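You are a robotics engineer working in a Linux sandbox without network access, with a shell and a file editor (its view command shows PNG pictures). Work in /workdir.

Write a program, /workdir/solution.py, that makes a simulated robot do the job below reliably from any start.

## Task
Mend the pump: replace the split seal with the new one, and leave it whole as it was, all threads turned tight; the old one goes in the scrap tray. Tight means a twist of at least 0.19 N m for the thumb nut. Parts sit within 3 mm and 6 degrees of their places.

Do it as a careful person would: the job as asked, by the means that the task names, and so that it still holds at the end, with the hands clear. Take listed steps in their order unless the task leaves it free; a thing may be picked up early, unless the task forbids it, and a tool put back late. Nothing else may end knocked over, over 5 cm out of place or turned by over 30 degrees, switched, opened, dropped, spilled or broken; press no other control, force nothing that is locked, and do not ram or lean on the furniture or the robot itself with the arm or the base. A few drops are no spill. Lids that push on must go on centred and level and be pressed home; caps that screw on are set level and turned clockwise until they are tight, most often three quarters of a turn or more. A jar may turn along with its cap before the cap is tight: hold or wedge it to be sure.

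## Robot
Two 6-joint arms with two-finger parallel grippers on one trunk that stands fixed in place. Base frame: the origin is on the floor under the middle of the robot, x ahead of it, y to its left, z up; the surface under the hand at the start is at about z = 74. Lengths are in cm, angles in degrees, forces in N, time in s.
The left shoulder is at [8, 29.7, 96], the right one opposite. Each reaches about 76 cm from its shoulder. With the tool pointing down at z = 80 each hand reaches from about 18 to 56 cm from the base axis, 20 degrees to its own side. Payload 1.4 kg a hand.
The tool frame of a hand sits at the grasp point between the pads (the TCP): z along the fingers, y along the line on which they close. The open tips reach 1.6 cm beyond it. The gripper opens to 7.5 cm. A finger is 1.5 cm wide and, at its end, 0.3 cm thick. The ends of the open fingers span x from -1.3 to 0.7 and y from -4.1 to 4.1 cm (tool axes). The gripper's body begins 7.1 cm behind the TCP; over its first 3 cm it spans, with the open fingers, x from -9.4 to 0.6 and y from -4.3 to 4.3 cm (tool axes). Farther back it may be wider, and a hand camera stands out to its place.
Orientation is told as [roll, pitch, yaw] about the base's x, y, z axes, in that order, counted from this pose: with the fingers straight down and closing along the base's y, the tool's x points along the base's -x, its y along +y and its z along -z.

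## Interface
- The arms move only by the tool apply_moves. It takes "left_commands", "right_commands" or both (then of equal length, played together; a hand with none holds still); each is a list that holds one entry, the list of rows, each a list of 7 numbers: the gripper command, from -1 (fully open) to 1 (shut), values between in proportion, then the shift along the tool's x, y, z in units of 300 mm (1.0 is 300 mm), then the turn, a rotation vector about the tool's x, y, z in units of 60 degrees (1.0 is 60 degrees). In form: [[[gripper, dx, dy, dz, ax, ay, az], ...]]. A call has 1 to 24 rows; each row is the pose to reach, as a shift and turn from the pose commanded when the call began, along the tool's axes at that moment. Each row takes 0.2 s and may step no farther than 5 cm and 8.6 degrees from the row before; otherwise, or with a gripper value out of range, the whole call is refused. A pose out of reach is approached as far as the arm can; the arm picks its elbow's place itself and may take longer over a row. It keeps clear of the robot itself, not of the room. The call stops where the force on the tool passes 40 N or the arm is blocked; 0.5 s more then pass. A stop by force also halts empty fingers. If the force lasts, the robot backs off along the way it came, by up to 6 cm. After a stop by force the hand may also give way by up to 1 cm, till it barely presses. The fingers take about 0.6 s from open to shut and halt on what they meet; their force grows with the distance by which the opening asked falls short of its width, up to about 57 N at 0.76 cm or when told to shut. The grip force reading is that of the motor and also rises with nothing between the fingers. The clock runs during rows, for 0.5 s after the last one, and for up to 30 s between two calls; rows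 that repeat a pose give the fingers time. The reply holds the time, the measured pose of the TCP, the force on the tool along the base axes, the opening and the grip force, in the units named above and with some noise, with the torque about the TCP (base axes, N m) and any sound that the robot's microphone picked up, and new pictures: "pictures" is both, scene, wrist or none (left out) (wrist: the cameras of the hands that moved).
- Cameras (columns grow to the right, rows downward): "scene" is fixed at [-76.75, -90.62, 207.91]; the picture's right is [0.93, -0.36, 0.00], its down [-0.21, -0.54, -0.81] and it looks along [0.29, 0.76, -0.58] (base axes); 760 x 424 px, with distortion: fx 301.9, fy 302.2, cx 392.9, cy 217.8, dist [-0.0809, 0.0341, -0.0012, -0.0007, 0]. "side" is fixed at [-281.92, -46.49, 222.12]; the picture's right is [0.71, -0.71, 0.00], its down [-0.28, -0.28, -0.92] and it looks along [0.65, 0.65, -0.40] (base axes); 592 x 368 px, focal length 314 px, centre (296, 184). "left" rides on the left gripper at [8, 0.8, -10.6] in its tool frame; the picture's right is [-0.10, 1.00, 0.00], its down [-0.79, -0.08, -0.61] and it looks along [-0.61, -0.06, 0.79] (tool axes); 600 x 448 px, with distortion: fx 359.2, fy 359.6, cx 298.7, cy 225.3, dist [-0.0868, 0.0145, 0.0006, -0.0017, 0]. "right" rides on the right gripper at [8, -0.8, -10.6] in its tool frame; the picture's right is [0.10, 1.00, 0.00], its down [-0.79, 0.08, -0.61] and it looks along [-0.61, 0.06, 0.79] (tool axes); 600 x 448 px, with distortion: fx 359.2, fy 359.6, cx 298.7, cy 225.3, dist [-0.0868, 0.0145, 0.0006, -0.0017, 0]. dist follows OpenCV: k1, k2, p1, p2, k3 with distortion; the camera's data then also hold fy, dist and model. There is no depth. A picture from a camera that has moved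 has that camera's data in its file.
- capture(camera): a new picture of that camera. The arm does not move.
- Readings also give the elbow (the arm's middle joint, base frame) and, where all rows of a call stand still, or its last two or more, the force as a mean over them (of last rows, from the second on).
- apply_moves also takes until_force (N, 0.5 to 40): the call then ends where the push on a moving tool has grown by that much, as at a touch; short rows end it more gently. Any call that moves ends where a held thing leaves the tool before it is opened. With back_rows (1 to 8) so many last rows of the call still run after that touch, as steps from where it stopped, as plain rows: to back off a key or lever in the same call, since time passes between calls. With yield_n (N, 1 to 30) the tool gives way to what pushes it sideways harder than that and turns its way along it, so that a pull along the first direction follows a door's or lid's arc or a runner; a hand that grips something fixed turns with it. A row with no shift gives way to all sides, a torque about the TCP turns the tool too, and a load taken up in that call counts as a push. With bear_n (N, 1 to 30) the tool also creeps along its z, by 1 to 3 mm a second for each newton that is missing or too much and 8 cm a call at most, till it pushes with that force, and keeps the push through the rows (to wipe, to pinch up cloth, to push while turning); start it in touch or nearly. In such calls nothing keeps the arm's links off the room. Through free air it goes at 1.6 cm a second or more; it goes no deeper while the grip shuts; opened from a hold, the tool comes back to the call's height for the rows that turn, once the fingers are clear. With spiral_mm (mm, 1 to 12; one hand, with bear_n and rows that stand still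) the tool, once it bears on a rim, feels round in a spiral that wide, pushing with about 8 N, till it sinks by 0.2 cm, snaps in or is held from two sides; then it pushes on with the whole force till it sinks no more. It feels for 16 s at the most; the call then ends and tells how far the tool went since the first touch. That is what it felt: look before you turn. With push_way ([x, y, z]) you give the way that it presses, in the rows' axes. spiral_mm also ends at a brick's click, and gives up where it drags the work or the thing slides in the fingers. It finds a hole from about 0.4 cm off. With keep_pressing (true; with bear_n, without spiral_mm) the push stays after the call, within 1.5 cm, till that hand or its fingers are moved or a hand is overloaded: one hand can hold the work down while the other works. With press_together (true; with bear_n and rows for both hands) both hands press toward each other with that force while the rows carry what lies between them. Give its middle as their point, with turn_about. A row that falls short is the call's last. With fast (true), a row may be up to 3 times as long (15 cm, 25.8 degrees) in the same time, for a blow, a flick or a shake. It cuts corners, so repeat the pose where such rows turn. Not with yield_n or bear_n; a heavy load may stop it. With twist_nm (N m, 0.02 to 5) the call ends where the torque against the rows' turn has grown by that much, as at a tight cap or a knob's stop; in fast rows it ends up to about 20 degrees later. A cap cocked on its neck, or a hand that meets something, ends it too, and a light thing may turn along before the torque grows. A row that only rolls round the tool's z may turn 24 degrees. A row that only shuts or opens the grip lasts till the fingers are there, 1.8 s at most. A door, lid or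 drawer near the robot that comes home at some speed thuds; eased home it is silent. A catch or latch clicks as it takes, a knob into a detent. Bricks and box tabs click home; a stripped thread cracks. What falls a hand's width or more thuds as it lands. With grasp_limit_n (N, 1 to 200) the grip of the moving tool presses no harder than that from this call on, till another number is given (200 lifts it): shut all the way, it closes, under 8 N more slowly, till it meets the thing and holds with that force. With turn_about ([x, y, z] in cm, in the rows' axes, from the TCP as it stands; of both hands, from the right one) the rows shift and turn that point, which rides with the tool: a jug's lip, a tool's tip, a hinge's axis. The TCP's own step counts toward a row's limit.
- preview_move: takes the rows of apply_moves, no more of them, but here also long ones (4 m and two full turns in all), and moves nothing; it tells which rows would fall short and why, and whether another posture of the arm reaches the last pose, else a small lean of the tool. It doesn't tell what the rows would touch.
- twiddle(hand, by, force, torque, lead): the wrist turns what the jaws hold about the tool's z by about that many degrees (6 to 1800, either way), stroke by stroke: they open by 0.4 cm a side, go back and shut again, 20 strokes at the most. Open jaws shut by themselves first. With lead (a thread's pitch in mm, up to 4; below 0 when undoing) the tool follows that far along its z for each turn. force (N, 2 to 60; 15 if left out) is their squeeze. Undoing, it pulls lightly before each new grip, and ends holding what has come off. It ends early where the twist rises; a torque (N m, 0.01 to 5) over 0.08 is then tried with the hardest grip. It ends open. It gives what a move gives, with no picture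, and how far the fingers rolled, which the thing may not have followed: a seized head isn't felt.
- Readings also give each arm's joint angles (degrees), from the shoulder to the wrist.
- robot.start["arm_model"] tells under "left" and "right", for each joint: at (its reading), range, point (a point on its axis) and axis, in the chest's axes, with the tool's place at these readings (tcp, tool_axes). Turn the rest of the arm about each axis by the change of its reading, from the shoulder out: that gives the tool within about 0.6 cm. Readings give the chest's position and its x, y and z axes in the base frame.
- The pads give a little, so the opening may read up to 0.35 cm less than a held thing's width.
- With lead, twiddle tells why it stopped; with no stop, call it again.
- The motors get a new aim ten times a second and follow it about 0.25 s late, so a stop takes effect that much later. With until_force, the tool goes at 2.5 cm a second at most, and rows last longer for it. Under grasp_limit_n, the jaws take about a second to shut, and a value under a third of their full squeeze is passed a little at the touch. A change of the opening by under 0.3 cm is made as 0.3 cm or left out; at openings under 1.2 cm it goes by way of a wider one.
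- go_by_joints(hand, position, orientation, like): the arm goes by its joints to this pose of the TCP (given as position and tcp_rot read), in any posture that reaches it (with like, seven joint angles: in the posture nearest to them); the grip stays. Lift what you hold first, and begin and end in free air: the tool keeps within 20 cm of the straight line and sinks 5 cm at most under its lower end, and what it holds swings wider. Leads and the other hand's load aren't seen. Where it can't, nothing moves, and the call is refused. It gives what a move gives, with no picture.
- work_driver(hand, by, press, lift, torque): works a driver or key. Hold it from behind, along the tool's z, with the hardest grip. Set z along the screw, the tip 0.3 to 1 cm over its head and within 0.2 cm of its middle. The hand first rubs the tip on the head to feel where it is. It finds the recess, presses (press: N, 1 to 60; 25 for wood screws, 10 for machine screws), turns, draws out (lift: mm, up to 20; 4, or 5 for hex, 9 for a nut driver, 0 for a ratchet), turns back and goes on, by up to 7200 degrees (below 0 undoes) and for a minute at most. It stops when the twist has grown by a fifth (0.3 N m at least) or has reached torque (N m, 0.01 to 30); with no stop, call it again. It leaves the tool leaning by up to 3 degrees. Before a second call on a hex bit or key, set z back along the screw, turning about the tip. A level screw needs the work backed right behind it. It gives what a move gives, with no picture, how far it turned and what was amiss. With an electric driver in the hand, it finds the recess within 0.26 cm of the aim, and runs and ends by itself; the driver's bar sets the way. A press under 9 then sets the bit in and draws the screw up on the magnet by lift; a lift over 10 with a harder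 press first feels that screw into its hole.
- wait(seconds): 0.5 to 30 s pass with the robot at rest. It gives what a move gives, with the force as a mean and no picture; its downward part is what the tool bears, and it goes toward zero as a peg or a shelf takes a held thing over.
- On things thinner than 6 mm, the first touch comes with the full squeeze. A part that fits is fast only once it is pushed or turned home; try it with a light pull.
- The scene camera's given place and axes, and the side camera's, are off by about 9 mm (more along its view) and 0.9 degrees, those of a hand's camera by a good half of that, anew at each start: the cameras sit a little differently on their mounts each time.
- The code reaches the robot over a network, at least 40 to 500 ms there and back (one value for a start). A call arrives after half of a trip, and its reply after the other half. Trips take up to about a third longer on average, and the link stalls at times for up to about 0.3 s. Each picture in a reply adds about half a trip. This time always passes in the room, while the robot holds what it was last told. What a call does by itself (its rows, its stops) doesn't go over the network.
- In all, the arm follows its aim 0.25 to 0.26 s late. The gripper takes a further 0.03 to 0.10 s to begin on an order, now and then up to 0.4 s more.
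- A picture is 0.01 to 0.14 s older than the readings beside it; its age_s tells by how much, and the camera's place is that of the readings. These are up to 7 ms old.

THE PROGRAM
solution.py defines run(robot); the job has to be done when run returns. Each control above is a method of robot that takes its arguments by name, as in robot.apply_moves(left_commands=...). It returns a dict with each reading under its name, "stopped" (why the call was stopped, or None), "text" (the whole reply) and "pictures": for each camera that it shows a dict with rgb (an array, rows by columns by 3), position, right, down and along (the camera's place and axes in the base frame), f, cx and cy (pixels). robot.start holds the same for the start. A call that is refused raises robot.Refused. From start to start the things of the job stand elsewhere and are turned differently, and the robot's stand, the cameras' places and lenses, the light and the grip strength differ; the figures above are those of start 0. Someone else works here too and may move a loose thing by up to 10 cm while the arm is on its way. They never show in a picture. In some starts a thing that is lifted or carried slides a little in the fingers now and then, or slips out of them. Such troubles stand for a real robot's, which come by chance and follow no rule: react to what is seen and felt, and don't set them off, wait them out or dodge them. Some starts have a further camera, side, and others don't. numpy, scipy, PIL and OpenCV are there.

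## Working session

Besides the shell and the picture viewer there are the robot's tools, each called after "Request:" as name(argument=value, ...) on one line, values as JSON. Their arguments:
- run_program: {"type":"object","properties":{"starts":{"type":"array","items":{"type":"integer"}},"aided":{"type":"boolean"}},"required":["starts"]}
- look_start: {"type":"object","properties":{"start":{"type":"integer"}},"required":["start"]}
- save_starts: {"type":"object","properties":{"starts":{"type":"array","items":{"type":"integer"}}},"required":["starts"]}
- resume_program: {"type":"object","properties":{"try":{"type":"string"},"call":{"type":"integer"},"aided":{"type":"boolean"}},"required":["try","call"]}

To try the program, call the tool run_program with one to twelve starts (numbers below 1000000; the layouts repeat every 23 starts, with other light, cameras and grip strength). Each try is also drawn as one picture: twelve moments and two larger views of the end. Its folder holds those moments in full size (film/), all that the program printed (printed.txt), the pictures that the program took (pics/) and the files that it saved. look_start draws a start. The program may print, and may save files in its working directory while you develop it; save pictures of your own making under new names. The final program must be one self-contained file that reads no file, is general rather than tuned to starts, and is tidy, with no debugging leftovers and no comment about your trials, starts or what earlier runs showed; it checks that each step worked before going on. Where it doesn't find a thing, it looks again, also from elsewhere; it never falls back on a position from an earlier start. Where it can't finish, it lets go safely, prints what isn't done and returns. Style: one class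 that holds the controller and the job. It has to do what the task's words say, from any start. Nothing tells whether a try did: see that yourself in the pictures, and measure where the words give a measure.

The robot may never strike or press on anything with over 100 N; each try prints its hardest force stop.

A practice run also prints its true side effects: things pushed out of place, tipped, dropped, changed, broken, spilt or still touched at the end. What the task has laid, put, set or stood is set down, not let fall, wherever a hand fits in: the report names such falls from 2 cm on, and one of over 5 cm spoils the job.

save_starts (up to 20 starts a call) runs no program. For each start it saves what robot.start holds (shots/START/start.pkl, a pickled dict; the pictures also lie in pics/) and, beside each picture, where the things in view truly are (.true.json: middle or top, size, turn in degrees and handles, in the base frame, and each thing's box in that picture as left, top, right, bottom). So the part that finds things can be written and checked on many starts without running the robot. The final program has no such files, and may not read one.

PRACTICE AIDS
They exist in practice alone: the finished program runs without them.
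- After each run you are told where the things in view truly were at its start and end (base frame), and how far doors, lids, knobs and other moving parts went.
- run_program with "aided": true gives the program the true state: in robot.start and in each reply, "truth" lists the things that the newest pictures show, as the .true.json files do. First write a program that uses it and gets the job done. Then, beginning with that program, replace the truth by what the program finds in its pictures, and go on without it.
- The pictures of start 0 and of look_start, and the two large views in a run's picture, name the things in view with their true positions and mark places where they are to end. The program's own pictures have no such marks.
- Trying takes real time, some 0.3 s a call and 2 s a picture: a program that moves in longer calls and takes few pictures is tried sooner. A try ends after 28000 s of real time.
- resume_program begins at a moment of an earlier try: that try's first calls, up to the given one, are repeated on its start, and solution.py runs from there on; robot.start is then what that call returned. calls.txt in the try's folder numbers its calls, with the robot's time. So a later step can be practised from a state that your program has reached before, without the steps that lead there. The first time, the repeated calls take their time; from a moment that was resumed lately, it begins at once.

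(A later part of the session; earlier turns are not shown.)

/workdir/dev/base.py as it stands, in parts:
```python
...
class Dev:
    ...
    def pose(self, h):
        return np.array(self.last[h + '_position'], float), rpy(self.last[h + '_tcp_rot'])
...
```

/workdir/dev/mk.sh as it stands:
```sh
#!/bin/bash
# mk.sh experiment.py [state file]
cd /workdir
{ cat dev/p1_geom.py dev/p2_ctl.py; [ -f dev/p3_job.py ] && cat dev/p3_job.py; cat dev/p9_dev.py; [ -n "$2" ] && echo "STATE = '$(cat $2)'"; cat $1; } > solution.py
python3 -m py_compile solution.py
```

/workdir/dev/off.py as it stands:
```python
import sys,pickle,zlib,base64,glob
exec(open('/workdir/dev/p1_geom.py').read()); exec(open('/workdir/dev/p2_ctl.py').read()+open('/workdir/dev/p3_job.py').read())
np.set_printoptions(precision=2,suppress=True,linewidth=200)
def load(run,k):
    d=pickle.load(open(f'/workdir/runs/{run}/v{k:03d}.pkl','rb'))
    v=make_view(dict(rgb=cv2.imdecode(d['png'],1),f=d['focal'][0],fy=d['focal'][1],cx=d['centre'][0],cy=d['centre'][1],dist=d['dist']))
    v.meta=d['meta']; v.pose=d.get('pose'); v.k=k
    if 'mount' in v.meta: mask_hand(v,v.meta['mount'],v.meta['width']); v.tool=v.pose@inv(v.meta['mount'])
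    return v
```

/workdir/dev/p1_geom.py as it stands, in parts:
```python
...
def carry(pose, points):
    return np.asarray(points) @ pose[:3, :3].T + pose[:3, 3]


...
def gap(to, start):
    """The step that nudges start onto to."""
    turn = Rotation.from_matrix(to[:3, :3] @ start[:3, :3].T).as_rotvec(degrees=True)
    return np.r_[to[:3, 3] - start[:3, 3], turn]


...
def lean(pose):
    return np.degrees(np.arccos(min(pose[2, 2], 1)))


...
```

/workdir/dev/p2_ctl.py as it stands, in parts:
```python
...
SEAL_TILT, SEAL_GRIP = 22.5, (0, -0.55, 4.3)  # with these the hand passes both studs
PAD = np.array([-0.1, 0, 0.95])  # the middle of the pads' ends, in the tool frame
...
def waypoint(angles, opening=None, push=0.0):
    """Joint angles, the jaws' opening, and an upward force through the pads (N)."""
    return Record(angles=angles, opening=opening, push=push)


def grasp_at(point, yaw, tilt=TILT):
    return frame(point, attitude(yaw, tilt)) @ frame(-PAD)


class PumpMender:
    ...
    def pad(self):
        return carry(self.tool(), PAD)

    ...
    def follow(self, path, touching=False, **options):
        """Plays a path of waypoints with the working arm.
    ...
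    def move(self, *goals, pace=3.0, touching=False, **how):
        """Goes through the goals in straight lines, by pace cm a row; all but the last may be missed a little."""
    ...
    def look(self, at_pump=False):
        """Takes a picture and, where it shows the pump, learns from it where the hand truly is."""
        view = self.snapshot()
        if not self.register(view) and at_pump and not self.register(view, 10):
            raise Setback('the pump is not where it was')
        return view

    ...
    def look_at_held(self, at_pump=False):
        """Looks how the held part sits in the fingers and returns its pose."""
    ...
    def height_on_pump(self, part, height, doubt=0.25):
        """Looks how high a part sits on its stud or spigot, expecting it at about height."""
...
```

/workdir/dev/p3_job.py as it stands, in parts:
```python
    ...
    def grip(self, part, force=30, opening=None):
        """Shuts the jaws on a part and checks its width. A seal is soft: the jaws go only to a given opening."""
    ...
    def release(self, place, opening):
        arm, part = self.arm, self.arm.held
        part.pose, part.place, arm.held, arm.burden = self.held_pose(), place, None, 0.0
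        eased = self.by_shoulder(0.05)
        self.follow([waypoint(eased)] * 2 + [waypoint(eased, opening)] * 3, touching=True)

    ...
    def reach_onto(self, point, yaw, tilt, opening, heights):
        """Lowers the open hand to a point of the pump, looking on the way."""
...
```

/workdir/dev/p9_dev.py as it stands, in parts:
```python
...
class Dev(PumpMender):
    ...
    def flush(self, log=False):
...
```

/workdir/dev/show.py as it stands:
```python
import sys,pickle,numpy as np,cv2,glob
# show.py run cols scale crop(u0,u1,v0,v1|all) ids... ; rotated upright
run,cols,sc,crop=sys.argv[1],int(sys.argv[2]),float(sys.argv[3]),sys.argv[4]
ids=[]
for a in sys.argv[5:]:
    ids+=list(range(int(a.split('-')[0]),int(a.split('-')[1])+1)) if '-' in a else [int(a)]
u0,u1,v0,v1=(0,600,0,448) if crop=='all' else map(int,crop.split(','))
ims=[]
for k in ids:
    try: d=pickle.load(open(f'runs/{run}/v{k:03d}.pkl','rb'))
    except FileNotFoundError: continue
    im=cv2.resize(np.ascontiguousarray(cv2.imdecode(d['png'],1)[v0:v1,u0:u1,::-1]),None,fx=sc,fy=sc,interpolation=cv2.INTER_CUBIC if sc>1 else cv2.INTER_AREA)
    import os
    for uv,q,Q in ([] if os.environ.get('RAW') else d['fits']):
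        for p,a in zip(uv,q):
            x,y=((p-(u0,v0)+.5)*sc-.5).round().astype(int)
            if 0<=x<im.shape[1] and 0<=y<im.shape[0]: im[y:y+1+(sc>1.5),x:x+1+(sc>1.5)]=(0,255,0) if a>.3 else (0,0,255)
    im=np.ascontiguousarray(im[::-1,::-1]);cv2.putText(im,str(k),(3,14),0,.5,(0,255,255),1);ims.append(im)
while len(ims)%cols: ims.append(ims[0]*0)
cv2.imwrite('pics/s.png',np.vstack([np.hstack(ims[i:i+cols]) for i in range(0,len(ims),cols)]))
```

```bash
cd /workdir && grep -v -E "^    (spot|on pump) " runs/030_start2/printed.txt | cut -c1-230 | awk '!/truth/ || (NR%3==0)' | head -190
```

```text
    pump [  7.99   0.34  -0.48   1.14   1.33   2.74   0.63 976.  ] Fz 1.2 w 7.49 v1 
  v1 reg True q 0.63 n 972 step [-0.5   0.21 -0.02 -0.98 -1.32  0.38]
     truth new seal [  5.8 -13.    0.5] y-26 t0; cylinder [0.  0.  7.4] y-90 t0; piston [ 0.   0.  10.2] y-90 t0; yoke [ 0.   0.  12.1] y-90 t0; nut [ 0.   4.5 13.4] y-90 t0; nut [ 0.  -4.5 13.4] y-90 t0; split seal [0.  0.  3.7] 
>> new seal: None -> board call 3 t 4.0 left
>> scrap tray: None -> board call 5 t 9.9 left
>> left nut: pump -> board call 7 t 11.3 left
  v4 reg True q 0.61 n 343 step [ 0.13  0.78  0.18 -0.89  1.63  0.59]
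    left nut [ 0.01  4.48 12.58  0.06 -0.7   0.    0.74] Fz -0.7 w 3.8 v7 r0.55/532
    left nut [-0.02  4.5  12.65 -0.05  0.52  0.    0.75] Fz 1.9 w 2.44 v8 r0.59/336
    left nut [-0.02  4.47 12.73 -0.25  0.17  0.    0.73] Fz 2.9 w 2.44 v9 r0.60/324
    left nut [-0.04  4.47 12.81 -0.4   0.26 -0.    0.75] Fz -4.8 w 2.48 v10 r0.57/328
    left nut [-0.04  4.48 12.87 -0.38  0.23  0.    0.74] Fz -5.3 w 2.48 v11 r0.57/321
    left nut [-0.04  4.47 12.92 -0.17  0.27 -0.    0.75] Fz -4.4 w 2.48 v12 r0.58/321
    left nut [-0.05  4.47 12.98 -0.46  0.13  0.    0.77] Fz -2.2 w 2.48 v13 r0.58/324
    left nut [-0.05  4.48 13.03 -0.43  0.42 -0.    0.75] Fz -4.3 w 2.48 v14 r0.56/320
    left nut [-0.03  4.48 13.1  -0.38  0.31 -0.    0.73] Fz -1.5 w 2.48 v15 r0.58/325
    left nut [-0.05  4.5  13.15 -0.34  0.21  0.    0.74] Fz -2.7 w 2.48 v16 r0.57/315
    left nut [-0.03  4.49 13.22 -0.39  0.32  0.    0.68] Fz -5.4 w 2.48 v17 r0.57/327
    left nut [-0.03  4.48 13.28 -0.49  0.03  0.    0.68] Fz -3.6 w 2.48 v18 r0.57/314
    left nut [-0.    4.46 13.7   0.22  0.06 -0.    0.65] Fz -2.4 w 2.48 v19 r0.59/314
    held [-0.04  4.31 16.05  0.03  1.01 70.29  0.73] Fz -3.6 w 2.48 v20 r0.60/281
     truth new seal [  5.8 -13.    0.5] y-26 t0; cylinder [0.  0.  7.4] y-90 t0; piston [ 0.   0.  10.2] y-90 t0; yoke [ 0.   0.  12.1] y-90 t0; nut [ 0.   4.3 16.8] y-87 t1; nut [ 0.  -4.5 13.4] y-90 t0; split seal [0.  0.  3.7] 
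>> left nut: hand -> board call 41 t 99.5 left
    held [-9.29 27.06  2.54 -0.16  0.45  0.02  0.72] Fz 1.6 w 2.48 v21 X0.49/129
    locate left nut [-8.75 26.83 -0.27 -0.01  0.12  0.13  0.53 71.  ] Fz -1.5 w 4.16 v22 X0.48/144
>> right nut: pump -> board call 48 t 109.7 left
    right nut [ 0.02 -4.48 12.61  0.68  0.07 -0.    0.74] Fz 0.8 w 3.76 v26 r0.67/232
    right nut [-0.   -4.5  12.63  0.04 -0.48 -0.    0.79] Fz 2.8 w 2.54 v27 r0.63/777
    right nut [-0.04 -4.5  12.69  0.17 -0.14 -0.    0.87] Fz 3.4 w 2.44 v28 r0.63/783
    right nut [-0.04 -4.51 12.73  0.33 -0.01 -0.    0.87] Fz 0.4 w 2.44 v29 r0.64/795
    right nut [-0.05 -4.51 12.82  0.07 -0.1  -0.    0.88] Fz -4.0 w 2.48 v30 r0.63/793
    right nut [-0.06 -4.5  12.85  0.62  0.21 -0.    0.89] Fz -6.6 w 2.48 v31 r0.63/786
    right nut [-0.03 -4.53 12.88  0.08 -0.35 -0.    0.84] Fz -6.1 w 2.48 v32 r0.63/781
    right nut [-0.05 -4.53 12.94  0.33 -0.03 -0.    0.81] Fz -3.1 w 2.48 v33 r0.62/787
    right nut [-0.04 -4.53 12.97  0.03 -0.18 -0.    0.83] Fz -7.8 w 2.48 v34 r0.63/765
    right nut [-0.04 -4.53 12.99  0.03 -0.02 -0.    0.8 ] Fz -2.6 w 2.48 v35 r0.63/785
    right nut [-0.04 -4.54 13.03 -0.   -0.33  0.    0.83] Fz -3.1 w 2.48 v36 r0.64/773
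    right nut [-0.04 -4.54 13.09 -0.11 -0.38 -0.    0.76] Fz -2.8 w 2.48 v37 r0.63/778
    right nut [-0.02 -4.54 13.13 -0.09 -0.36 -0.    0.76] Fz -4.1 w 2.48 v38 r0.63/780
    right nut [-0.04 -4.54 13.18  0.11 -0.38 -0.    0.72] Fz -7.0 w 2.48 v39 r0.64/780
    right nut [-0.   -4.54 13.2  -0.12 -0.57  0.    0.79] Fz -7.2 w 2.48 v40 r0.64/778
    right nut [-0.02 -4.54 13.27  0.22 -0.29 -0.    0.71] Fz -5.4 w 2.48 v41 r0.63/773
    right nut [-0.06 -4.4  14.38 -1.02 -1.34 -0.    0.19] Fz -4.2 w 2.48 v42 r0.63/759
Setback: the right nut is not seen on the pump.
     truth new seal [  5.8 -13.    0.5] y-26 t0; cylinder [0.  0.  7.4] y-90 t0; piston [ 0.   0.  10.2] y-90 t0; yoke [ 0.1  0.  12.1] y-90 t0; nut [-9.  26.7  0.8] y-157 t0; nut [ 0.3 -4.9 15.7] y-71 t2; split seal [0.  0.  3.7]
>> right nut: None -> board call 91 t 211.5 left
Setback: the right nut was not found.
>> right nut: None -> board call 126 t 274.9 left
>> yoke: pump -> board call 128 t 277.9 left
    held [-0.1   0.23 16.49  0.17  1.45  0.25  0.83] Fz -2.9 w 3.37 v65 r0.56/227
>> yoke: hand -> board call 138 t 291.1 left
    held [ 0.92 17.23  2.21 -0.04  0.48 -0.08  0.8 ] Fz -0.3 w 3.37 v66 r0.59/194
    locate yoke [  1.07  17.    -0.14  -0.51  -0.08   0.01   0.75 169.  ] Fz -1.6 w 4.85 v67 r0.58/352
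>> cylinder: pump -> board call 145 t 300.9 left
    held [-0.42  0.06  7.4   0.52  6.01  0.38  0.46] Fz -5.6 w 1.12 v71 r0.58/380
>> cylinder: hand -> board call 155 t 316.0 left
    held [-8.   13.53  2.83 -0.04 -5.05  0.97  0.56] Fz -2.5 w 1.12 v72 r0.62/734
    locate cylinder [ -8.03  12.88  -0.07  -0.24  -0.22   0.55   0.69 234.  ] Fz -2.4 w 2.81 v73 r0.63/739
     truth new seal [  5.8 -13.    0.5] y-26 t0; cylinder [-8.1 12.9  3.2] y-90 t0; piston [-8.  12.9  5.2] y-90 t0; yoke [ 1.1 17.1  0.5] y-90 t0; nut [-9.  26.7  0.8] y-157 t0; nut [ 2.1 11.6  2.2] y-140 t90; split seal [0.  0. 
>> old seal: pump -> board call 164 t 327.9 left
    held [  0.06   0.03   3.28   0.09  -0.53 -89.48   0.5 ] Fz -7.0 w 5.08 v78 r0.44/311
Setback: the old seal slipped out of the fingers.
>> old seal: None -> board call 180 t 348.9 left
>> old seal: loose -> board call 182 t 352.0 left
    held [  0.07   0.3    3.7    0.35   2.15 -90.08   0.55] Fz -8.1 w 4.98 v86 r0.50/305
    held [  0.06   0.43   3.76  -0.08   2.3  -90.     0.48] Fz -11.4 w 4.98 v87 r0.55/303
    held [ -0.03   0.3    3.96  -0.03   3.11 -90.1    0.56] Fz -12.3 w 4.98 v88 r0.52/292
    old seal [ -0.04   0.01   3.6   -0.81   1.32 -90.1    0.63] Fz -1.1 w 6.17 v89 r0.60/317
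    held [  0.     0.03   3.64  -0.76   1.19 -89.39   0.57] Fz -8.5 w 5.12 v91 r0.53/315
    held [ -0.04  -0.04   3.71  -0.78   1.98 -89.51   0.61] Fz -9.0 w 5.12 v92 r0.53/317
    held [ -0.02   0.11   3.76  -0.99   2.   -89.41   0.61] Fz -10.2 w 5.12 v93 r0.48/324
    held [ -0.06  -0.09   4.05  -1.07   2.33 -89.59   0.6 ] Fz -12.2 w 5.12 v94 r0.52/306
    held [ -0.05   0.13   4.07  -1.34   2.75 -89.42   0.63] Fz -14.6 w 5.12 v95 r0.51/319
    held [ -0.08  -0.02   4.3   -1.55   3.21 -89.55   0.62] Fz -15.2 w 5.12 v96 r0.49/310
    held [ -0.05   0.19   4.43  -1.44   3.96 -89.53   0.6 ] Fz -14.5 w 5.12 v97 r0.54/316
   [call 218 stopped: stopped in row 14 (left hand): the held thing left the tool; the commanded pose is now the measured one]
Setback: the old seal slipped out of the fingers.
>> old seal: None -> board call 222 t 403.7 left
>> old seal: loose -> board call 230 t 416.8 left
   [call 240 stopped: stopped in row 4 (left hand): the held thing left the tool; the commanded pose is now the measured one]
Setback: the old seal slipped out of the fingers.
     truth new seal [  5.9 -13.    0.5] y-26 t0; cylinder [-8.  12.9  3.2] y-90 t0; piston [-7.9 12.9  5.2] y-90 t0; yoke [ 1.2 17.1  0.5] y-90 t0; nut [-8.9 26.7  0.8] y-157 t0; nut [ 2.2 11.6  2.2] y-140 t90; split seal [ 0.3 -0
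>> old seal: None -> board call 244 t 433.6 left
>> old seal: loose -> board call 252 t 446.6 left
Setback: the old seal slipped out of the fingers.
     truth new seal [  5.9 -13.    0.5] y-26 t0; cylinder [-8.  12.9  3.2] y-90 t0; piston [-7.9 12.9  5.2] y-90 t0; yoke [ 1.2 17.1  0.5] y-90 t0; nut [-8.9 26.7  0.8] y-157 t0; nut [ 2.2 11.6  2.2] y-140 t90; split seal [ 0.3 -0
>> old seal: None -> board call 266 t 463.2 left
>> old seal: loose -> board call 274 t 476.1 left
Setback: the old seal slipped out of the fingers.
     truth new seal [  5.9 -13.    0.5] y-26 t0; cylinder [-8.  12.9  3.2] y-90 t0; piston [-7.9 12.9  5.2] y-90 t0; yoke [ 1.2 17.1  0.5] y-90 t0; nut [-8.9 26.7  0.8] y-157 t0; nut [ 2.2 11.6  2.2] y-140 t90; split seal [ 0.3 -0
>> old seal: None -> board call 288 t 492.8 left
>> new seal: board -> pump call 294 t 503.1 left
    locate new seal [  5.8  -13.29   0.09  -0.1   -0.33  -0.03   0.88 142.  ] Fz 0.9 w 7.49 v133 X0.46/44
    locate new seal [  5.78 -13.36   0.22  -0.28  -0.22  -0.03   0.88 141.  ] Fz -1.9 w 7.49 v134 X0.37/112
    pick [ 0.28 -0.34 -0.86] Fz -1.9 w 7.49 v134 X0.37/112
    locate new seal [  5.68 -13.42   0.1   -0.14  -0.11  -0.03   0.86 139.  ] Fz 1.6 w 7.49 v135 X0.37/107
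    pick [-0.18 -0.01 -0.3 ] Fz 1.6 w 7.49 v135 X0.37/107
    locate new seal [  5.64 -13.49   0.12  -0.18  -0.11  -0.03   0.87 140.  ] Fz 1.0 w 7.49 v136 X0.39/117
    pick [-0.11 -0.05 -0.1 ] Fz 1.0 w 7.49 v136 X0.39/117
Setback: the new seal slipped out of the fingers.
     truth new seal [  6.1 -13.1   3.1] y-27 t0; cylinder [-8.  12.9  3.2] y-90 t0; piston [-7.9 12.9  5.2] y-90 t0; yoke [ 1.2 17.1  0.5] y-90 t0; nut [-8.9 26.7  0.8] y-157 t0; nut [ 2.2 11.6  2.2] y-140 t90; split seal [ 0.3 -0
>> new seal: None -> pump call 310 t 522.5 left
     truth new seal [  6.1 -13.1   0.5] y-27 t0; cylinder [-8.  12.9  3.2] y-90 t0; piston [-7.9 12.9  5.2] y-90 t0; yoke [ 1.2 17.1  0.5] y-90 t0; nut [-8.9 26.7  0.8] y-157 t0; nut [ 2.2 11.6  2.2] y-140 t90; split seal [ 0.3 -0
>> new seal: board -> pump call 312 t 524.4 left
    locate new seal [  5.96 -13.49   0.14   0.07  -0.28   0.01   0.87 144.  ] Fz 0.4 w 7.49 v141 X0.57/36
    locate new seal [  5.89 -13.54   0.12  -0.06  -0.11   0.01   0.88 141.  ] Fz 0.8 w 7.49 v142 X0.39/102
    pick [-0.02 -0.15 -1.02] Fz 0.8 w 7.49 v142 X0.39/102
    locate new seal [  5.91 -13.52   0.1    0.02  -0.21   0.01   0.86 139.  ] Fz 3.6 w 7.49 v143 X0.40/101
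    pick [-0.21 -0.02 -0.09] Fz 3.6 w 7.49 v143 X0.40/101
Setback: the new seal slipped out of the fingers.
     truth new seal [  6.2 -13.2   0.5] y-27 t0; cylinder [-8.  12.9  3.2] y-90 t0; piston [-7.9 12.9  5.2] y-90 t0; yoke [ 1.2 17.1  0.5] y-90 t0; nut [-8.9 26.7  0.8] y-157 t0; nut [ 2.2 11.6  2.2] y-140 t90; split seal [ 0.3 -0
>> new seal: None -> pump call 326 t 541.2 left
>> new seal: board -> pump call 328 t 543.1 left
    locate new seal [  6.1  -13.58   0.12   0.13  -0.28   0.02   0.88 142.  ] Fz 0.2 w 7.46 v148 X0.52/64
    locate new seal [  6.09 -13.66   0.21   0.13  -0.21   0.01   0.87 142.  ] Fz 0.5 w 7.46 v149 X0.40/77
    pick [-0.22 -0.02 -1.52] Fz 0.5 w 7.46 v149 X0.40/77
    locate new seal [  6.09 -13.69   0.22   0.    -0.21   0.01   0.86 139.  ] Fz 4.2 w 7.46 v150 X0.39/93
    pick [-0.1   0.08 -0.08] Fz 4.2 w 7.46 v150 X0.39/93
Setback: the new seal slipped out of the fingers.
>> new seal: None -> pump call 342 t 560.0 left
>> new seal: board -> pump call 344 t 561.9 left
    locate new seal [  6.45 -14.02   0.23  -0.02  -0.29   0.02   0.87 142.  ] Fz 1.3 w 7.49 v155 X0.66/73
    locate new seal [  6.47 -14.06   0.32  -0.04  -0.25   0.02   0.88 140.  ] Fz -1.1 w 7.49 v156 X0.65/88
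    pick [ 0.02 -0.18 -1.22] Fz -1.1 w 7.49 v156 X0.65/88
  v157 reg False q 0.59 n 100 step [ 0.13  0.47 -0.17  0.45 -0.1   0.07]
    locate new seal [  6.4  -14.08   0.22  -0.05  -0.13   0.02   0.86 139.  ] Fz 2.5 w 7.49 v157 X0.59/100
    pick [-0.04 -0.09 -0.09] Fz 2.5 w 7.49 v157 X0.59/100
    held [  6.32 -13.52   1.7    0.82   0.79  -4.09   0.92] Fz 1.5 w 4.75 v158 X0.64/91
>> new seal: hand -> pump call 353 t 571.8 left
    sits [28.92  0.23  0.02  1.22] Fz 1.5 w 4.75 v158 X0.64/91
  v159 reg True q 0.44 n 255 step [ 0.2   0.37 -0.33  0.49  0.28  0.2 ]
    held [ -2.25 -13.27   1.54   1.15   1.16 -10.04   0.91] Fz -2.2 w 4.75 v159 r0.44/255
    locate new seal [ -1.76 -13.85  -0.1    0.15   0.13 -10.01   0.89 142.  ] Fz -1.9 w 6.67 v160 r0.50/275
>> new seal: board -> pump call 361 t 581.2 left
    locate new seal [ -1.86 -13.9   -0.02   0.21   0.05 -10.02   0.86 146.  ] Fz 1.2 w 7.26 v161 X0.50/139
    locate new seal [ -2.05 -14.12  -0.03   0.2   -0.04 -10.02   0.88 144.  ] Fz 0.6 w 7.26 v162 X0.50/129
    pick [-0.32 -0.16 -1.53] Fz 0.6 w 7.26 v162 X0.50/129
    locate new seal [ -2.04 -14.09  -0.02   0.31  -0.13 -10.02   0.86 143.  ] Fz 3.3 w 7.26 v163 X0.50/124
    pick [-0.15 -0.08 -0.03] Fz 3.3 w 7.26 v163 X0.50/124
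    held [ -1.67 -13.98   2.53  -0.11  -0.31 -54.31   0.9 ] Fz -1.8 w 4.88 v164 X0.46/136
     truth new seal [ -1.8 -13.9   3. ] y-33 t0; cylinder [-8.  12.9  3.2] y-90 t0; piston [-7.9 12.9  5.2] y-90 t0; yoke [ 1.2 17.1  0.5] y-90 t0; nut [-8.9 26.7  0.8] y-157 t0; nut [ 2.2 11.6  2.2] y-140 t90; split seal [ 0.4 -0
>> new seal: hand -> pump call 370 t 591.5 left
    sits [19.06  0.19  0.02  1.05] Fz -1.8 w 4.88 v164 X0.46/136
    held [  0.31  -0.22  15.9    0.11  -0.47 -90.08   0.9 ] Fz 0.8 w 4.88 v165 r0.61/310
    sits [18.92  0.19  0.03  1.05] Fz 0.8 w 4.88 v165 r0.61/310
    held [  0.05  -0.08   8.77   0.16   0.41 -89.71   0.79] Fz 1.2 w 4.88 v166 r0.45/323
    sits [19.13  0.2   0.02  1.05] Fz 1.2 w 4.88 v166 r0.45/323
    held [  0.03  -0.21   5.92  11.24  15.48 -88.97   0.49] Fz 2.0 w 4.88 v167 r0.51/282
    line [0.26 0.07 0.   0.92] Fz 2.0 w 4.88 v167 r0.51/282
    held [  0.22  -0.39   6.14   7.    13.11 -89.04   0.68] Fz -0.9 w 4.88 v168 r0.52/271
    line [0.13 0.23 0.   1.14] Fz -0.9 w 4.88 v168 r0.52/271
    held [  0.33  -0.16   6.28   7.21  13.74 -88.8    0.75] Fz -0.3 w 4.88 v169 r0.53/271
    line [ 0.05 -0.02  0.    1.28] Fz -0.3 w 4.88 v169 r0.53/271
    held [  0.15   0.53   4.73  29.73  37.84 -84.17   0.55] Fz 1.8 w 4.85 v170 r0.47/303
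    sits [61.39 -0.13 -0.01  1.25] Fz -2.4 w 4.85 v170 r0.47/303
Setback: the new seal has shifted in the fingers.
    held [  0.39  -0.18  17.17  27.05  34.91 -84.71   0.33] Fz -1.5 w 4.85 v172 r0.64/319
     truth new seal [ 0.4 -0.4 17.5] y-66 t28; cylinder [-8.  12.9  3.2] y-90 t0; piston [-7.9 12.9  5.2] y-90 t0; yoke [ 1.2 17.1  0.5] y-90 t0; nut [-8.9 26.7  0.8] y-157 t0; nut [ 2.2 11.6  2.2] y-140 t90; split seal [ 0.4 -0.2
>> new seal: hand -> pump call 386 t 609.3 left
    sits [57.52 -0.13  0.04  0.26] Fz -1.5 w 4.85 v172 r0.64/319
    held [ -1.86 -13.63   0.7    0.95   3.05   5.85   0.62] Fz 1.2 w 4.85 v173 r0.59/241
    locate new seal [ -1.13 -14.78  -0.01  -0.05  -0.05   6.07   0.8  124.  ] Fz -0.5 w 6.73 v174 r0.55/267
>> new seal: board -> pump call 393 t 621.8 left
    locate new seal [ -1.27 -14.87   0.13   0.27  -0.05   6.05   0.88 144.  ] Fz -0.2 w 7.33 v175 X0.54/79
    locate new seal [ -1.42 -15.08   0.16   0.27  -0.08   6.05   0.87 144.  ] Fz -0.7 w 7.33 v176 X0.49/99
    pick [-0.27 -0.13 -1.64] Fz -0.7 w 7.33 v176 X0.49/99
    locate new seal [ -1.48 -15.08   0.09   0.41  -0.07   6.05   0.88 142.  ] Fz 0.7 w 7.33 v177 X0.48/99
    pick [-0.43  0.07 -0.31] Fz 0.7 w 7.33 v177 X0.48/99
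    locate new seal [ -1.45 -15.15   0.18   0.26  -0.12   6.05   0.88 142.  ] Fz -0.4 w 7.33 v178 X0.50/95
    pick [-0.41  0.19 -0.24] Fz -0.4 w 7.33 v178 X0.50/95
    locate new seal [ -1.42 -15.06   0.17   0.33  -0.17   6.05   0.87 142.  ] Fz 0.1 w 7.33 v179 X0.44/100
    pick [-0.06 -0.06 -0.07] Fz 0.1 w 7.33 v179 X0.44/100
    held [ -0.93 -14.93   2.51   0.16   0.44 -54.67   0.84] Fz -1.8 w 4.85 v180 X0.55/61
>> new seal: hand -> pump call 406 t 635.6 left
    sits [20.91  0.68  0.01  1.48] Fz -1.8 w 4.85 v180 X0.55/61
Setback: the new seal slipped out of the fingers.
     truth new seal [ -0.8 -15.1   0.5] y24 t0; cylinder [-8.  12.9  3.2] y-90 t0; piston [-7.9 12.9  5.2] y-90 t0; yoke [ 1.2 17.1  0.5] y-90 t0; nut [-8.9 26.7  0.8] y-157 t0; nut [ 2.2 11.6  2.2] y-140 t90; split seal [ 0.4 -0.
>> new seal: None -> pump call 411 t 642.1 left
     truth new seal [ -0.8 -15.1   0.5] y24 t0; cylinder [-8.  12.9  3.2] y-90 t0; piston [-7.9 12.9  5.2] y-90 t0; yoke [ 1.2 17.1  0.5] y-90 t0; nut [-8.9 26.7  0.8] y-157 t0; nut [ 2.2 11.6  2.2] y-140 t90; split seal [ 0.4 -0.
>> new seal: board -> pump call 413 t 645.2 left
    locate new seal [ -0.83 -15.27   0.1    0.36  -0.16  -0.04   0.87 145.  ] Fz 0.7 w 7.49 v184 X0.45/124
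  v185 reg False q 0.47 n 119 step [-0.33 -0.11  0.37  0.1   0.07  0.27]
    locate new seal [ -0.83 -15.29   0.16   0.35  -0.25  -0.05   0.87 144.  ] Fz -1.4 w 7.49 v185 X0.47/119
    pick [-0.07  0.06 -1.48] Fz -1.4 w 7.49 v185 X0.47/119
    locate new seal [ -0.86 -15.22   0.06   0.4   -0.2   -0.05   0.85 144.  ] Fz 1.4 w 7.49 v186 X0.47/117
    pick [-0.38  0.3  -0.52] Fz 1.4 w 7.49 v186 X0.47/117
    locate new seal [ -0.76 -15.18   0.15   0.25  -0.09  -0.05   0.85 144.  ] Fz -0.3 w 7.49 v187 X0.45/118
    pick [-0.37  0.26 -0.47] Fz -0.3 w 7.49 v187 X0.45/118
    locate new seal [ -0.77 -15.16   0.09   0.47  -0.1   -0.05   0.87 144.  ] Fz 1.2 w 7.49 v188 X0.50/121
    pick [-0.15  0.06 -0.04] Fz 1.2 w 7.49 v188 X0.50/121
```

```bash
cd /workdir && python3 dev/show.py 030_start0 3 0.8 all 38 39 40 115 116 126
```

```text
(no output)
```

View /workdir/pics/s.png

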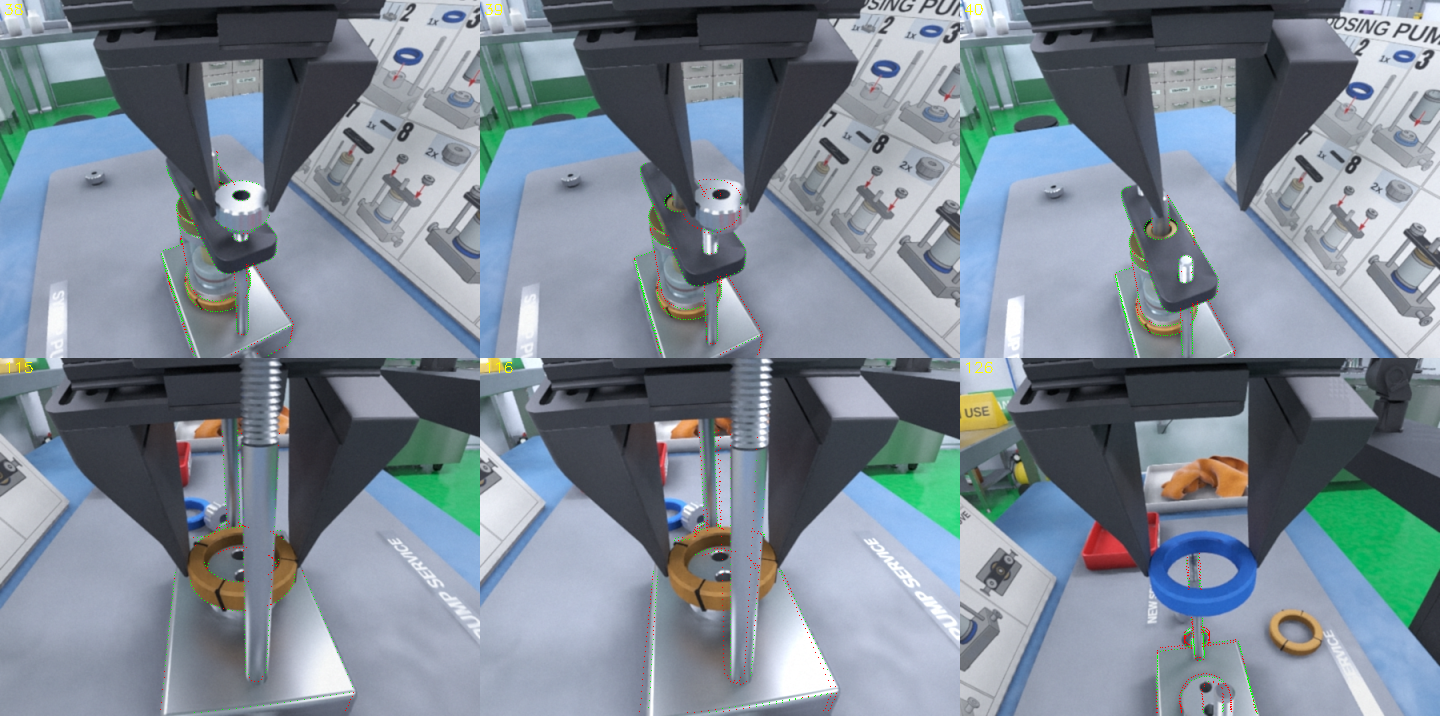

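```bash
cd /workdir && python3 dev/show.py 030_start2 4 1.3 170,430,40,300 78 79 88 97 98 104 137 151 && cat > /tmp/a.py <<'E'
exec(open('/workdir/dev/off.py').read())
for run,ks in (('030_start0',range(105,117)),('030_start2',list(range(77,80))+list(range(85,99)))):
    for k in ks:
        d=pickle.load(open(f'/workdir/runs/{run}/v{k:03d}.pkl','rb')); m=d['meta']
        tool=d['pose']@inv(m['mount']); rd=inv(m['bench'])@m['read']
        tr={t['name']:t for t in m['truth'] or []}
        b=tr.get('valve block',{}); s=tr.get('split seal',{})
        print(k,'pad',carry(tool,PAD),'read',carry(rd,PAD),'w',m['width'],'block',b.get('centre'),b.get('yaw'),b.get('tilt'),'seal',s.get('centre'),s.get('tilt'))
E
python3 /tmp/a.py
```

```text
105 pad [-0.06 -0.69  5.74] read [-0.6  -0.09  5.85] w 6.41 block [49.0, 16.0, 81.8] -90.0 0 seal [49.0, 16.0, 78.5] 0
106 pad [-0.12 -0.59  4.71] read [-0.64 -0.01  4.8 ] w 6.41 block [49.0, 16.0, 81.8] -90.0 0 seal [49.0, 16.0, 78.5] 0
107 pad [-0.11 -0.74  4.97] read [-0.72 -0.12  5.08] w 5.07 block [49.0, 16.0, 81.8] -90.0 0 seal [48.9, 16.0, 78.6] 0
108 pad [-0.1  -0.7   5.07] read [-0.71 -0.04  5.21] w 5.07 block [49.0, 16.0, 81.8] -90.0 0 seal [48.9, 16.0, 78.7] 0
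109 pad [-0.09 -0.63  5.23] read [-0.73 -0.01  5.4 ] w 5.07 block [49.0, 16.0, 81.8] -90.0 0 seal [48.9, 16.0, 78.8] 0
110 pad [-0.09 -0.63  5.72] read [-0.74 -0.06  5.9 ] w 5.07 block [49.0, 16.0, 81.8] -90.0 0 seal [48.9, 16.0, 79.3] 1
111 pad [-0.08 -0.72  5.57] read [-0.62 -0.16  5.79] w 6.16 block [49.0, 16.0, 81.8] -90.0 0 seal [48.9, 16.0, 79.3] 1
112 pad [-0.24 -0.41  4.9 ] read [-0.82  0.1   5.14] w 6.16 block [49.0, 16.0, 81.8] -90.0 0 seal [48.9, 16.0, 79.3] 1
113 pad [-0.07 -0.3   5.1 ] read [-0.72  0.18  5.35] w 5.1 block [49.0, 16.0, 81.8] -90.0 0 seal [48.9, 16.0, 79.5] 1
114 pad [-0.08 -0.27  5.4 ] read [-0.71  0.21  5.64] w 5.1 block [49.0, 16.0, 81.8] -90.0 0 seal [48.9, 16.0, 79.7] 1
115 pad [-0.03 -0.25  5.63] read [-0.7   0.26  5.81] w 4.9 block [49.0, 16.0, 81.8] -90.0 0 seal [49.0, 16.0, 79.9] 0
116 pad [-0.14 -0.22  5.73] read [-0.79  0.29  5.9 ] w 4.9 block [48.9, 16.0, 81.8] -88.0 0 seal [48.9, 16.0, 80.0] 1
77 pad [ 0.34 -0.63  4.67] read [ 0.19 -2.06  4.44] w 6.44 block [49.0, 11.0, 81.8] -90.0 0 seal [49.0, 11.0, 78.5] 0
78 pad [ 0.08 -0.52  4.82] read [-0.   -1.89  4.64] w 5.08 block [49.0, 11.0, 81.8] -90.0 0 seal [49.0, 11.0, 78.5] 0
79 pad [ 0.01 -0.66  4.89] read [-0.17 -2.    4.74] w 5.08 block [49.0, 11.0, 81.8] -90.0 0 seal [49.0, 11.0, 78.6] 0
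85 pad [ 0.3  -0.85  4.75] read [ 0.22 -2.11  4.5 ] w 6.4 block [49.0, 11.0, 81.8] -90.0 0 seal [49.0, 11.0, 78.6] 0
86 pad [ 0.07 -0.92  4.9 ] read [-0.04 -2.2   4.72] w 4.98 block [49.0, 11.0, 81.8] -90.0 0 seal [49.1, 11.0, 78.6] 1
87 pad [ 0.06 -0.79  4.96] read [-0.05 -2.09  4.84] w 4.98 block [49.0, 11.0, 81.8] -90.0 0 seal [49.0, 11.0, 78.7] 1
88 pad [-0.01 -0.92  5.17] read [-0.24 -2.23  5.07] w 4.98 block [49.0, 11.0, 81.8] -90.0 0 seal [49.0, 11.0, 78.9] 2
89 pad [ 0.04 -0.84  5.16] read [-0.07 -2.16  5.05] w 6.17 block [49.0, 11.0, 81.8] -90.0 0 seal [49.0, 11.0, 78.9] 2
90 pad [ 0.4  -0.47  4.84] read [ 0.28 -1.82  4.68] w 6.17 block [49.0, 11.0, 81.8] -90.0 0 seal [49.0, 11.0, 78.9] 2
91 pad [ 0.05 -0.34  4.91] read [-0.07 -1.66  4.78] w 5.12 block [49.0, 11.0, 81.8] -90.0 0 seal [49.0, 11.0, 78.9] 2
92 pad [ 0.02 -0.42  4.98] read [-0.16 -1.69  4.89] w 5.12 block [49.0, 11.0, 81.8] -90.0 0 seal [49.0, 11.0, 79.0] 2
93 pad [ 0.04 -0.25  5.05] read [-0.09 -1.53  4.95] w 5.12 block [49.0, 11.0, 81.8] -90.0 0 seal [49.0, 11.0, 79.0] 2
94 pad [ 0.01 -0.45  5.34] read [-0.17 -1.73  5.28] w 5.12 block [49.0, 11.0, 81.8] -90.0 0 seal [49.0, 11.0, 79.3] 3
95 pad [ 0.03 -0.23  5.37] read [-0.13 -1.5   5.3 ] w 5.12 block [49.0, 11.0, 81.8] -90.0 0 seal [49.0, 11.0, 79.3] 3
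96 pad [ 0.01 -0.38  5.59] read [-0.19 -1.67  5.48] w 5.12 block [49.0, 11.0, 81.8] -90.0 0 seal [49.0, 11.0, 79.4] 3
97 pad [ 0.04 -0.2   5.7 ] read [-0.13 -1.5   5.6 ] w 5.12 block [49.0, 11.0, 81.8] -90.0 0 seal [48.9, 11.0, 79.6] 4
98 pad [ 0.63 -0.81 11.02] read [ 0.45 -2.15 10.86] w 4.65 block [48.9, 11.0, 81.8] -90.0 0 seal [49.4, 10.5, 79.7] 29
```

View /workdir/pics/s.png

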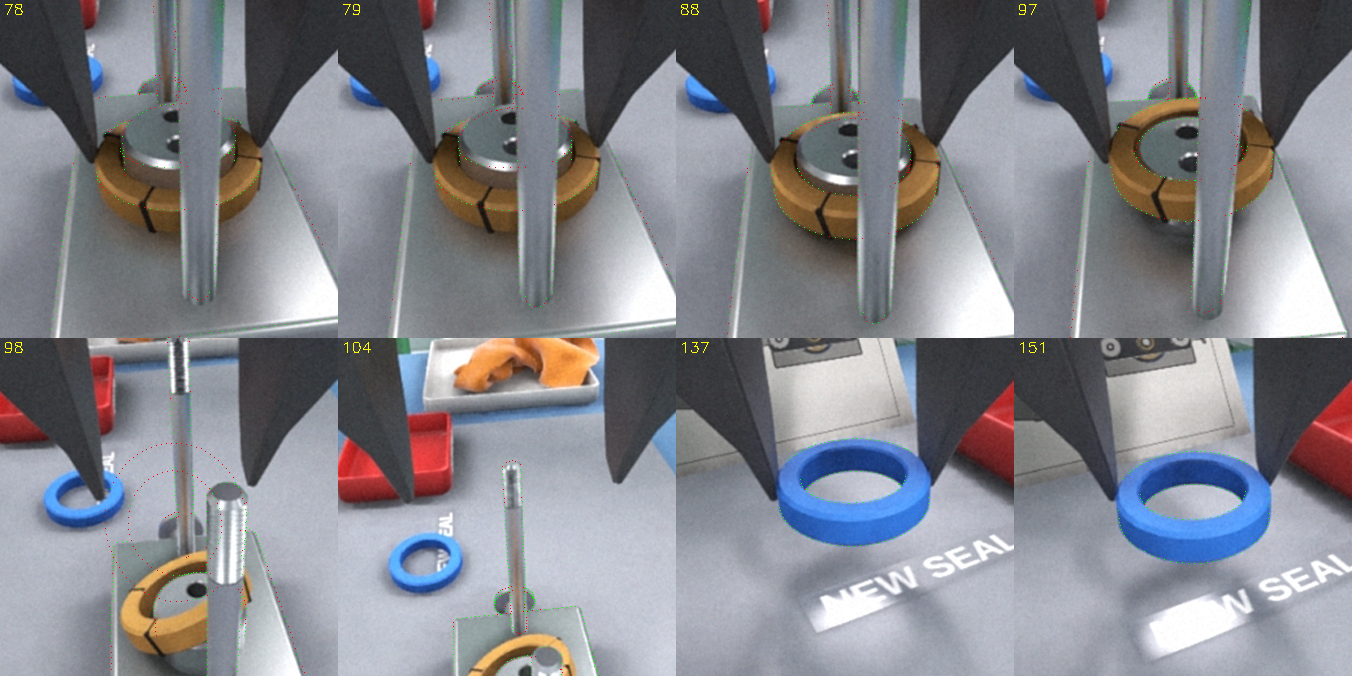

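```bash
cd /workdir && cat > dev/e_pull.py <<'E'
def run(robot):
    d = Dev(robot); seal = d.old_seal
    d.note = lambda *a: None
    def show(tag):
        p = d.look_at_held(True); R = d.readings
        s = [t for t in d.robot.truth if t['name'] == 'split seal'][0]; b = [t for t in d.robot.truth if t['name'] == 'valve block'][0]
        print(tag, 'seal', gap(p, np.eye(4))[:5], 'true', round(s['centre'][2] - 75.3, 2), s['tilt'], 'blk', b['centre'], b['yaw'], b['tilt'], 'pad', d.pad(), 'tilt %.1f' % lean(d.tool() @ np.diag([-1, 1, -1, 1])), 'w', d.arm.width, 'F', R['left_contact_force'])
        return p[2, 3]
    global colour_share
    colour_share = lambda *a: 1
    try:
        d.reach_onto(SEAL_GRIP, -90, SEAL_TILT, 6.4, (12, 5, 1.5))
        for force, top in ((10, 3.65), (40, 4.05), (10, 4.5), (15, 5.3)):
            d.move(grasp_at((0, -0.45, max(4.3, seal.pose[2, 3] + 0.6)), -90, SEAL_TILT), pace=0.7, touching=True)
            d.look(True)
            d.grip(seal, force, 4.4)
            show('grip %d' % force)
            for F in np.arange(3, 17, 1.5):
                try: d.follow([waypoint(d.arm.angles, push=F)] * 4, touching=True)
                except Setback as e: print(e)
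                if show('  F %.1f' % F) > top: break
            if top > 5: break
            d.follow([waypoint(d.arm.angles)] * 2, touching=True)
            d.release('loose', 6.2)
            print('  free', d.height_on_pump(seal, seal.pose[2, 3]))
    finally:
        d.flush(True)
E
dev/mk.sh dev/e_pull.py runs/030_start2/state_164.txt
```

```text
(no output)
```

Request:
resume_program(try="030_start2", call=164, aided=true)

```text
start 2: the program crashed; ended at 375 s after 47 calls; force stops 0; side effects: none; picture: runs/031_start2/film.png
truly, at the start (base frame, cm): new seal middle [54.8, -2.0, 75.3], turned -26.0 degrees; pump cylinder middle [49.0, 11.0, 82.2], turned -90.0 degrees; pump piston middle [49.0, 11.0, 85.0], turned -90.0 degrees; stroke spacer middle [49.0, 11.0, 82.2], turned -90.0 degrees; guide bush middle [49.0, 11.0, 86.0], turned -90.0 degrees; pump yoke middle [49.0, 11.0, 86.9], turned -90.0 degrees; thumb nut middle [49.0, 15.5, 88.2], turned -90.0 degrees; thumb nut middle [49.0, 6.5, 88.2], turned -90.0 degrees; split seal middle [49.0, 11.0, 78.5], turned -90.0 degrees; scrap tray top [58.0, -15.5, 75.2], turned -90.0 degrees; valve block middle [49.0, 11.0, 81.8], turned -90.0 degrees; service board middle [49.0, 11.0, 74.4], turned -90.0 degrees; orange cloth middle [44.4, -37.4, 76.5], its own corners [[53.0, -34.8, 74.5], [51.2, -41.8, 74.5], [47.8, -41.5, 75.0], [38.3, -29.0, 74.5]], 26% lying open; scrap tray middle [58.0, -15.5, 76.2], turned -90.0 degrees; cloth tray middle [46.0, -37.5, 75.2], turned -90.0 degrees
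truly, at the end (base frame, cm): new seal middle [54.8, -2.0, 75.3], turned -26.0 degrees; pump cylinder middle [40.9, 23.9, 78.0], turned -90.0 degrees; guide bush middle [40.9, 23.9, 81.8], turned -90.0 degrees; pump yoke middle [50.1, 28.1, 75.3], turned -90.0 degrees; thumb nut middle [51.1, 22.6, 77.0], turned -140.0 degrees; split seal middle [49.0, 11.0, 79.4], turned -92.0 degrees; scrap tray top [58.0, -15.5, 75.2], turned -90.0 degrees; valve block middle [49.0, 11.0, 81.8], turned -90.0 degrees; service board middle [49.0, 11.0, 74.4], turned -90.0 degrees; pump leaflet middle [75.0, 10.0, 87.3], turned -90.0 degrees; scrap tray middle [58.0, -15.5, 76.2], turned -90.0 degrees; orange cloth middle [44.4, -37.4, 76.5], its own corners [[53.0, -34.8, 74.5], [51.2, -41.8, 74.5], [47.8, -41.5, 75.0], [38.3, -29.0, 74.5]], 26% lying open; cloth tray middle [46.0, -37.5, 75.2], turned -90.0 degrees; pink mailer right outer wall middle [53.5, 6.4, 50.1], turned to -0.0 degrees (shut 90.0, open 0.0)
truly, parts that move: pink mailer right outer wall turns from 90 (shut) to 0 (open) degrees: -0 at the start, -0 to -0 on the way, -0 at the end
0, 81.8] -90.0 0 pad [ 0.08 -0.66  4.71] tilt 22.7 w 5.12 F [-4.9, 3.1, -7.2]
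  F 4.5 seal [ 0.06 -0.06  4.08  0.58 -0.58] true 3.2 0 blk [49.0, 11.0, 81.8] -90.0 0 pad [ 0.08 -0.65  4.72] tilt 22.6 w 5.12 F [-4.9, 2.1, -8.7]
  F 6.0 seal [ 0.06 -0.05  4.08  0.68 -0.52] true 3.2 0 blk [49.0, 11.0, 81.8] -90.0 0 pad [ 0.08 -0.64  4.74] tilt 22.6 w 5.12 F [-1.8, 0.9, -9.4]
  F 7.5 seal [ 0.07 -0.05  4.08  0.74 -0.51] true 3.2 0 blk [49.0, 11.0, 81.8] -90.0 0 pad [ 0.08 -0.64  4.74] tilt 22.6 w 5.12 F [-4.0, 1.2, -11.2]
  F 9.0 seal [ 0.03  0.02  3.53 -0.83  0.8 ] true 3.3 1 blk [49.0, 11.0, 81.8] -90.0 0 pad [ 0.08 -0.65  4.84] tilt 22.5 w 5.12 F [-4.5, 1.8, -12.5]
  F 10.5 seal [ 0.02  0.02  3.61 -0.78  1.4 ] true 3.4 1 blk [49.0, 11.0, 81.8] -90.0 0 pad [ 0.08 -0.65  4.94] tilt 22.4 w 5.12 F [-1.5, 0.6, -12.7]
  F 12.0 seal [ 0.03 -0.03  3.89 -1.9   0.92] true 3.7 2 blk [49.0, 11.0, 81.8] -90.0 0 pad [ 0.08 -0.66  5.29] tilt 22.4 w 5.12 F [0.1, 0.5, -12.6]
  F 13.5 seal [ 0.01 -0.03  4.07 -3.63 -0.5 ] true 3.9 3 blk [49.0, 11.0, 81.8] -90.0 0 pad [ 0.08 -0.66  5.53] tilt 22.3 w 5.08 F [0.2, 0.9, -13.4]
   [call 209 stopped: stopped in row 4 (left hand): the held thing left the tool; the commanded pose is now the measured one]
stopped in row 4 (left hand): the held thing left the tool; the commanded pose is now the measured one
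  F 15.0 seal [ 3.41 -1.38 12.04 30.9  18.81] true 4.1 8 blk [49.0, 11.0, 81.8] -90.0 0 pad [ 3.37 -2.53 12.59] tilt 29.5 w 4.59 F [-2.0, 1.1, -0.5]
Traceback (most recent call last):
  File "solution.py", line 1627, in run
    d.follow([waypoint(d.arm.angles)] * 2, touching=True)
    ~~~~~~~~^^^^^^^^^^^^^^^^^^^^^^^^^^^^^^^^^^^^^^^^^^^^^
  File "solution.py", line 660, in follow
    self.send([[1 - 2 * opening / OPEN, *(shift / (30, 30, 30, 60, 60, 60)).round(6).tolist()]
    ~~~~~~~~~^^^^^^^^^^^^^^^^^^^^^^^^^^^^^^^^^^^^^^^^^^^^^^^^^^^^^^^^^^^^^^^^^^^^^^^^^^^^^^^^^
  File "solution.py", line 679, in send
    self.lose_held()
    ~~~~~~~~~~~~~~^^
  File "solution.py", line 686, in lose_held
    raise Setback(f'the {part.name} slipped out of the fingers')
<run_path>.Setback: the old seal slipped out of the fingers
```

```bash
cd /workdir && head -24 runs/031_start2/printed.txt | cut -c1-200; ls runs/031_start2/v*.pkl | tail -1; python3 dev/show.py 031_start2 4 1.3 170,430,40,300 78 82 84 86 88 89 95 96
```

```text
grip 10 seal [ 0.06  0.05  4.06  0.27 -0.54] true 3.2 0 blk [49.0, 11.0, 81.8] -90.0 0 pad [ 0.09 -0.51  4.78] tilt 22.7 w 5.12 F [-1.0, 0.0, 0.4]
  F 3.0 seal [ 0.07  0.06  4.09  0.12 -0.79] true 3.2 0 blk [49.0, 11.0, 81.8] -90.0 0 pad [ 0.09 -0.51  4.8 ] tilt 22.8 w 5.12 F [-2.3, 0.5, -6.8]
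  free 4.048460551481498
grip 40 seal [ 0.07  0.02  4.03  0.54 -0.44] true 3.2 0 blk [49.0, 11.0, 81.8] -90.0 0 pad [ 0.09 -0.55  4.65] tilt 22.6 w 5.12 F [-1.6, 0.3, 0.2]
  F 3.0 seal [ 0.07 -0.03  4.1   0.83 -0.66] true 3.2 0 blk [49.0, 11.0, 81.8] -90.0 0 pad [ 0.08 -0.6   4.72] tilt 22.6 w 5.12 F [-1.0, 0.6, -5.7]
  free 4.05061359205347
grip 10 seal [ 0.07  0.01  4.03  0.34 -0.58] true 3.2 0 blk [49.0, 11.0, 81.8] -90.0 0 pad [ 0.09 -0.58  4.67] tilt 22.7 w 5.12 F [0.7, 0.2, 0.7]
  F 3.0 seal [ 0.07 -0.07  4.06  0.88 -0.77] true 3.2 0 blk [49.0, 11.0, 81.8] -90.0 0 pad [ 0.08 -0.66  4.71] tilt 22.7 w 5.12 F [-4.9, 3.1, -7.2]
  F 4.5 seal [ 0.06 -0.06  4.08  0.58 -0.58] true 3.2 0 blk [49.0, 11.0, 81.8] -90.0 0 pad [ 0.08 -0.65  4.72] tilt 22.6 w 5.12 F [-4.9, 2.1, -8.7]
  F 6.0 seal [ 0.06 -0.05  4.08  0.68 -0.52] true 3.2 0 blk [49.0, 11.0, 81.8] -90.0 0 pad [ 0.08 -0.64  4.74] tilt 22.6 w 5.12 F [-1.8, 0.9, -9.4]
  F 7.5 seal [ 0.07 -0.05  4.08  0.74 -0.51] true 3.2 0 blk [49.0, 11.0, 81.8] -90.0 0 pad [ 0.08 -0.64  4.74] tilt 22.6 w 5.12 F [-4.0, 1.2, -11.2]
  F 9.0 seal [ 0.03  0.02  3.53 -0.83  0.8 ] true 3.3 1 blk [49.0, 11.0, 81.8] -90.0 0 pad [ 0.08 -0.65  4.84] tilt 22.5 w 5.12 F [-4.5, 1.8, -12.5]
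  F 10.5 seal [ 0.02  0.02  3.61 -0.78  1.4 ] true 3.4 1 blk [49.0, 11.0, 81.8] -90.0 0 pad [ 0.08 -0.65  4.94] tilt 22.4 w 5.12 F [-1.5, 0.6, -12.7]
  F 12.0 seal [ 0.03 -0.03  3.89 -1.9   0.92] true 3.7 2 blk [49.0, 11.0, 81.8] -90.0 0 pad [ 0.08 -0.66  5.29] tilt 22.4 w 5.12 F [0.1, 0.5, -12.6]
  F 13.5 seal [ 0.01 -0.03  4.07 -3.63 -0.5 ] true 3.9 3 blk [49.0, 11.0, 81.8] -90.0 0 pad [ 0.08 -0.66  5.53] tilt 22.3 w 5.08 F [0.2, 0.9, -13.4]
   [call 209 stopped: stopped in row 4 (left hand): the held thing left the tool; the commanded pose is now the measured one]
stopped in row 4 (left hand): the held thing left the tool; the commanded pose is now the measured one
  F 15.0 seal [ 3.41 -1.38 12.04 30.9  18.81] true 4.1 8 blk [49.0, 11.0, 81.8] -90.0 0 pad [ 3.37 -2.53 12.59] tilt 29.5 w 4.59 F [-2.0, 1.1, -0.5]
Traceback (most recent call last):
  File "solution.py", line 1627, in run
runs/031_start2/v095.pkl
```

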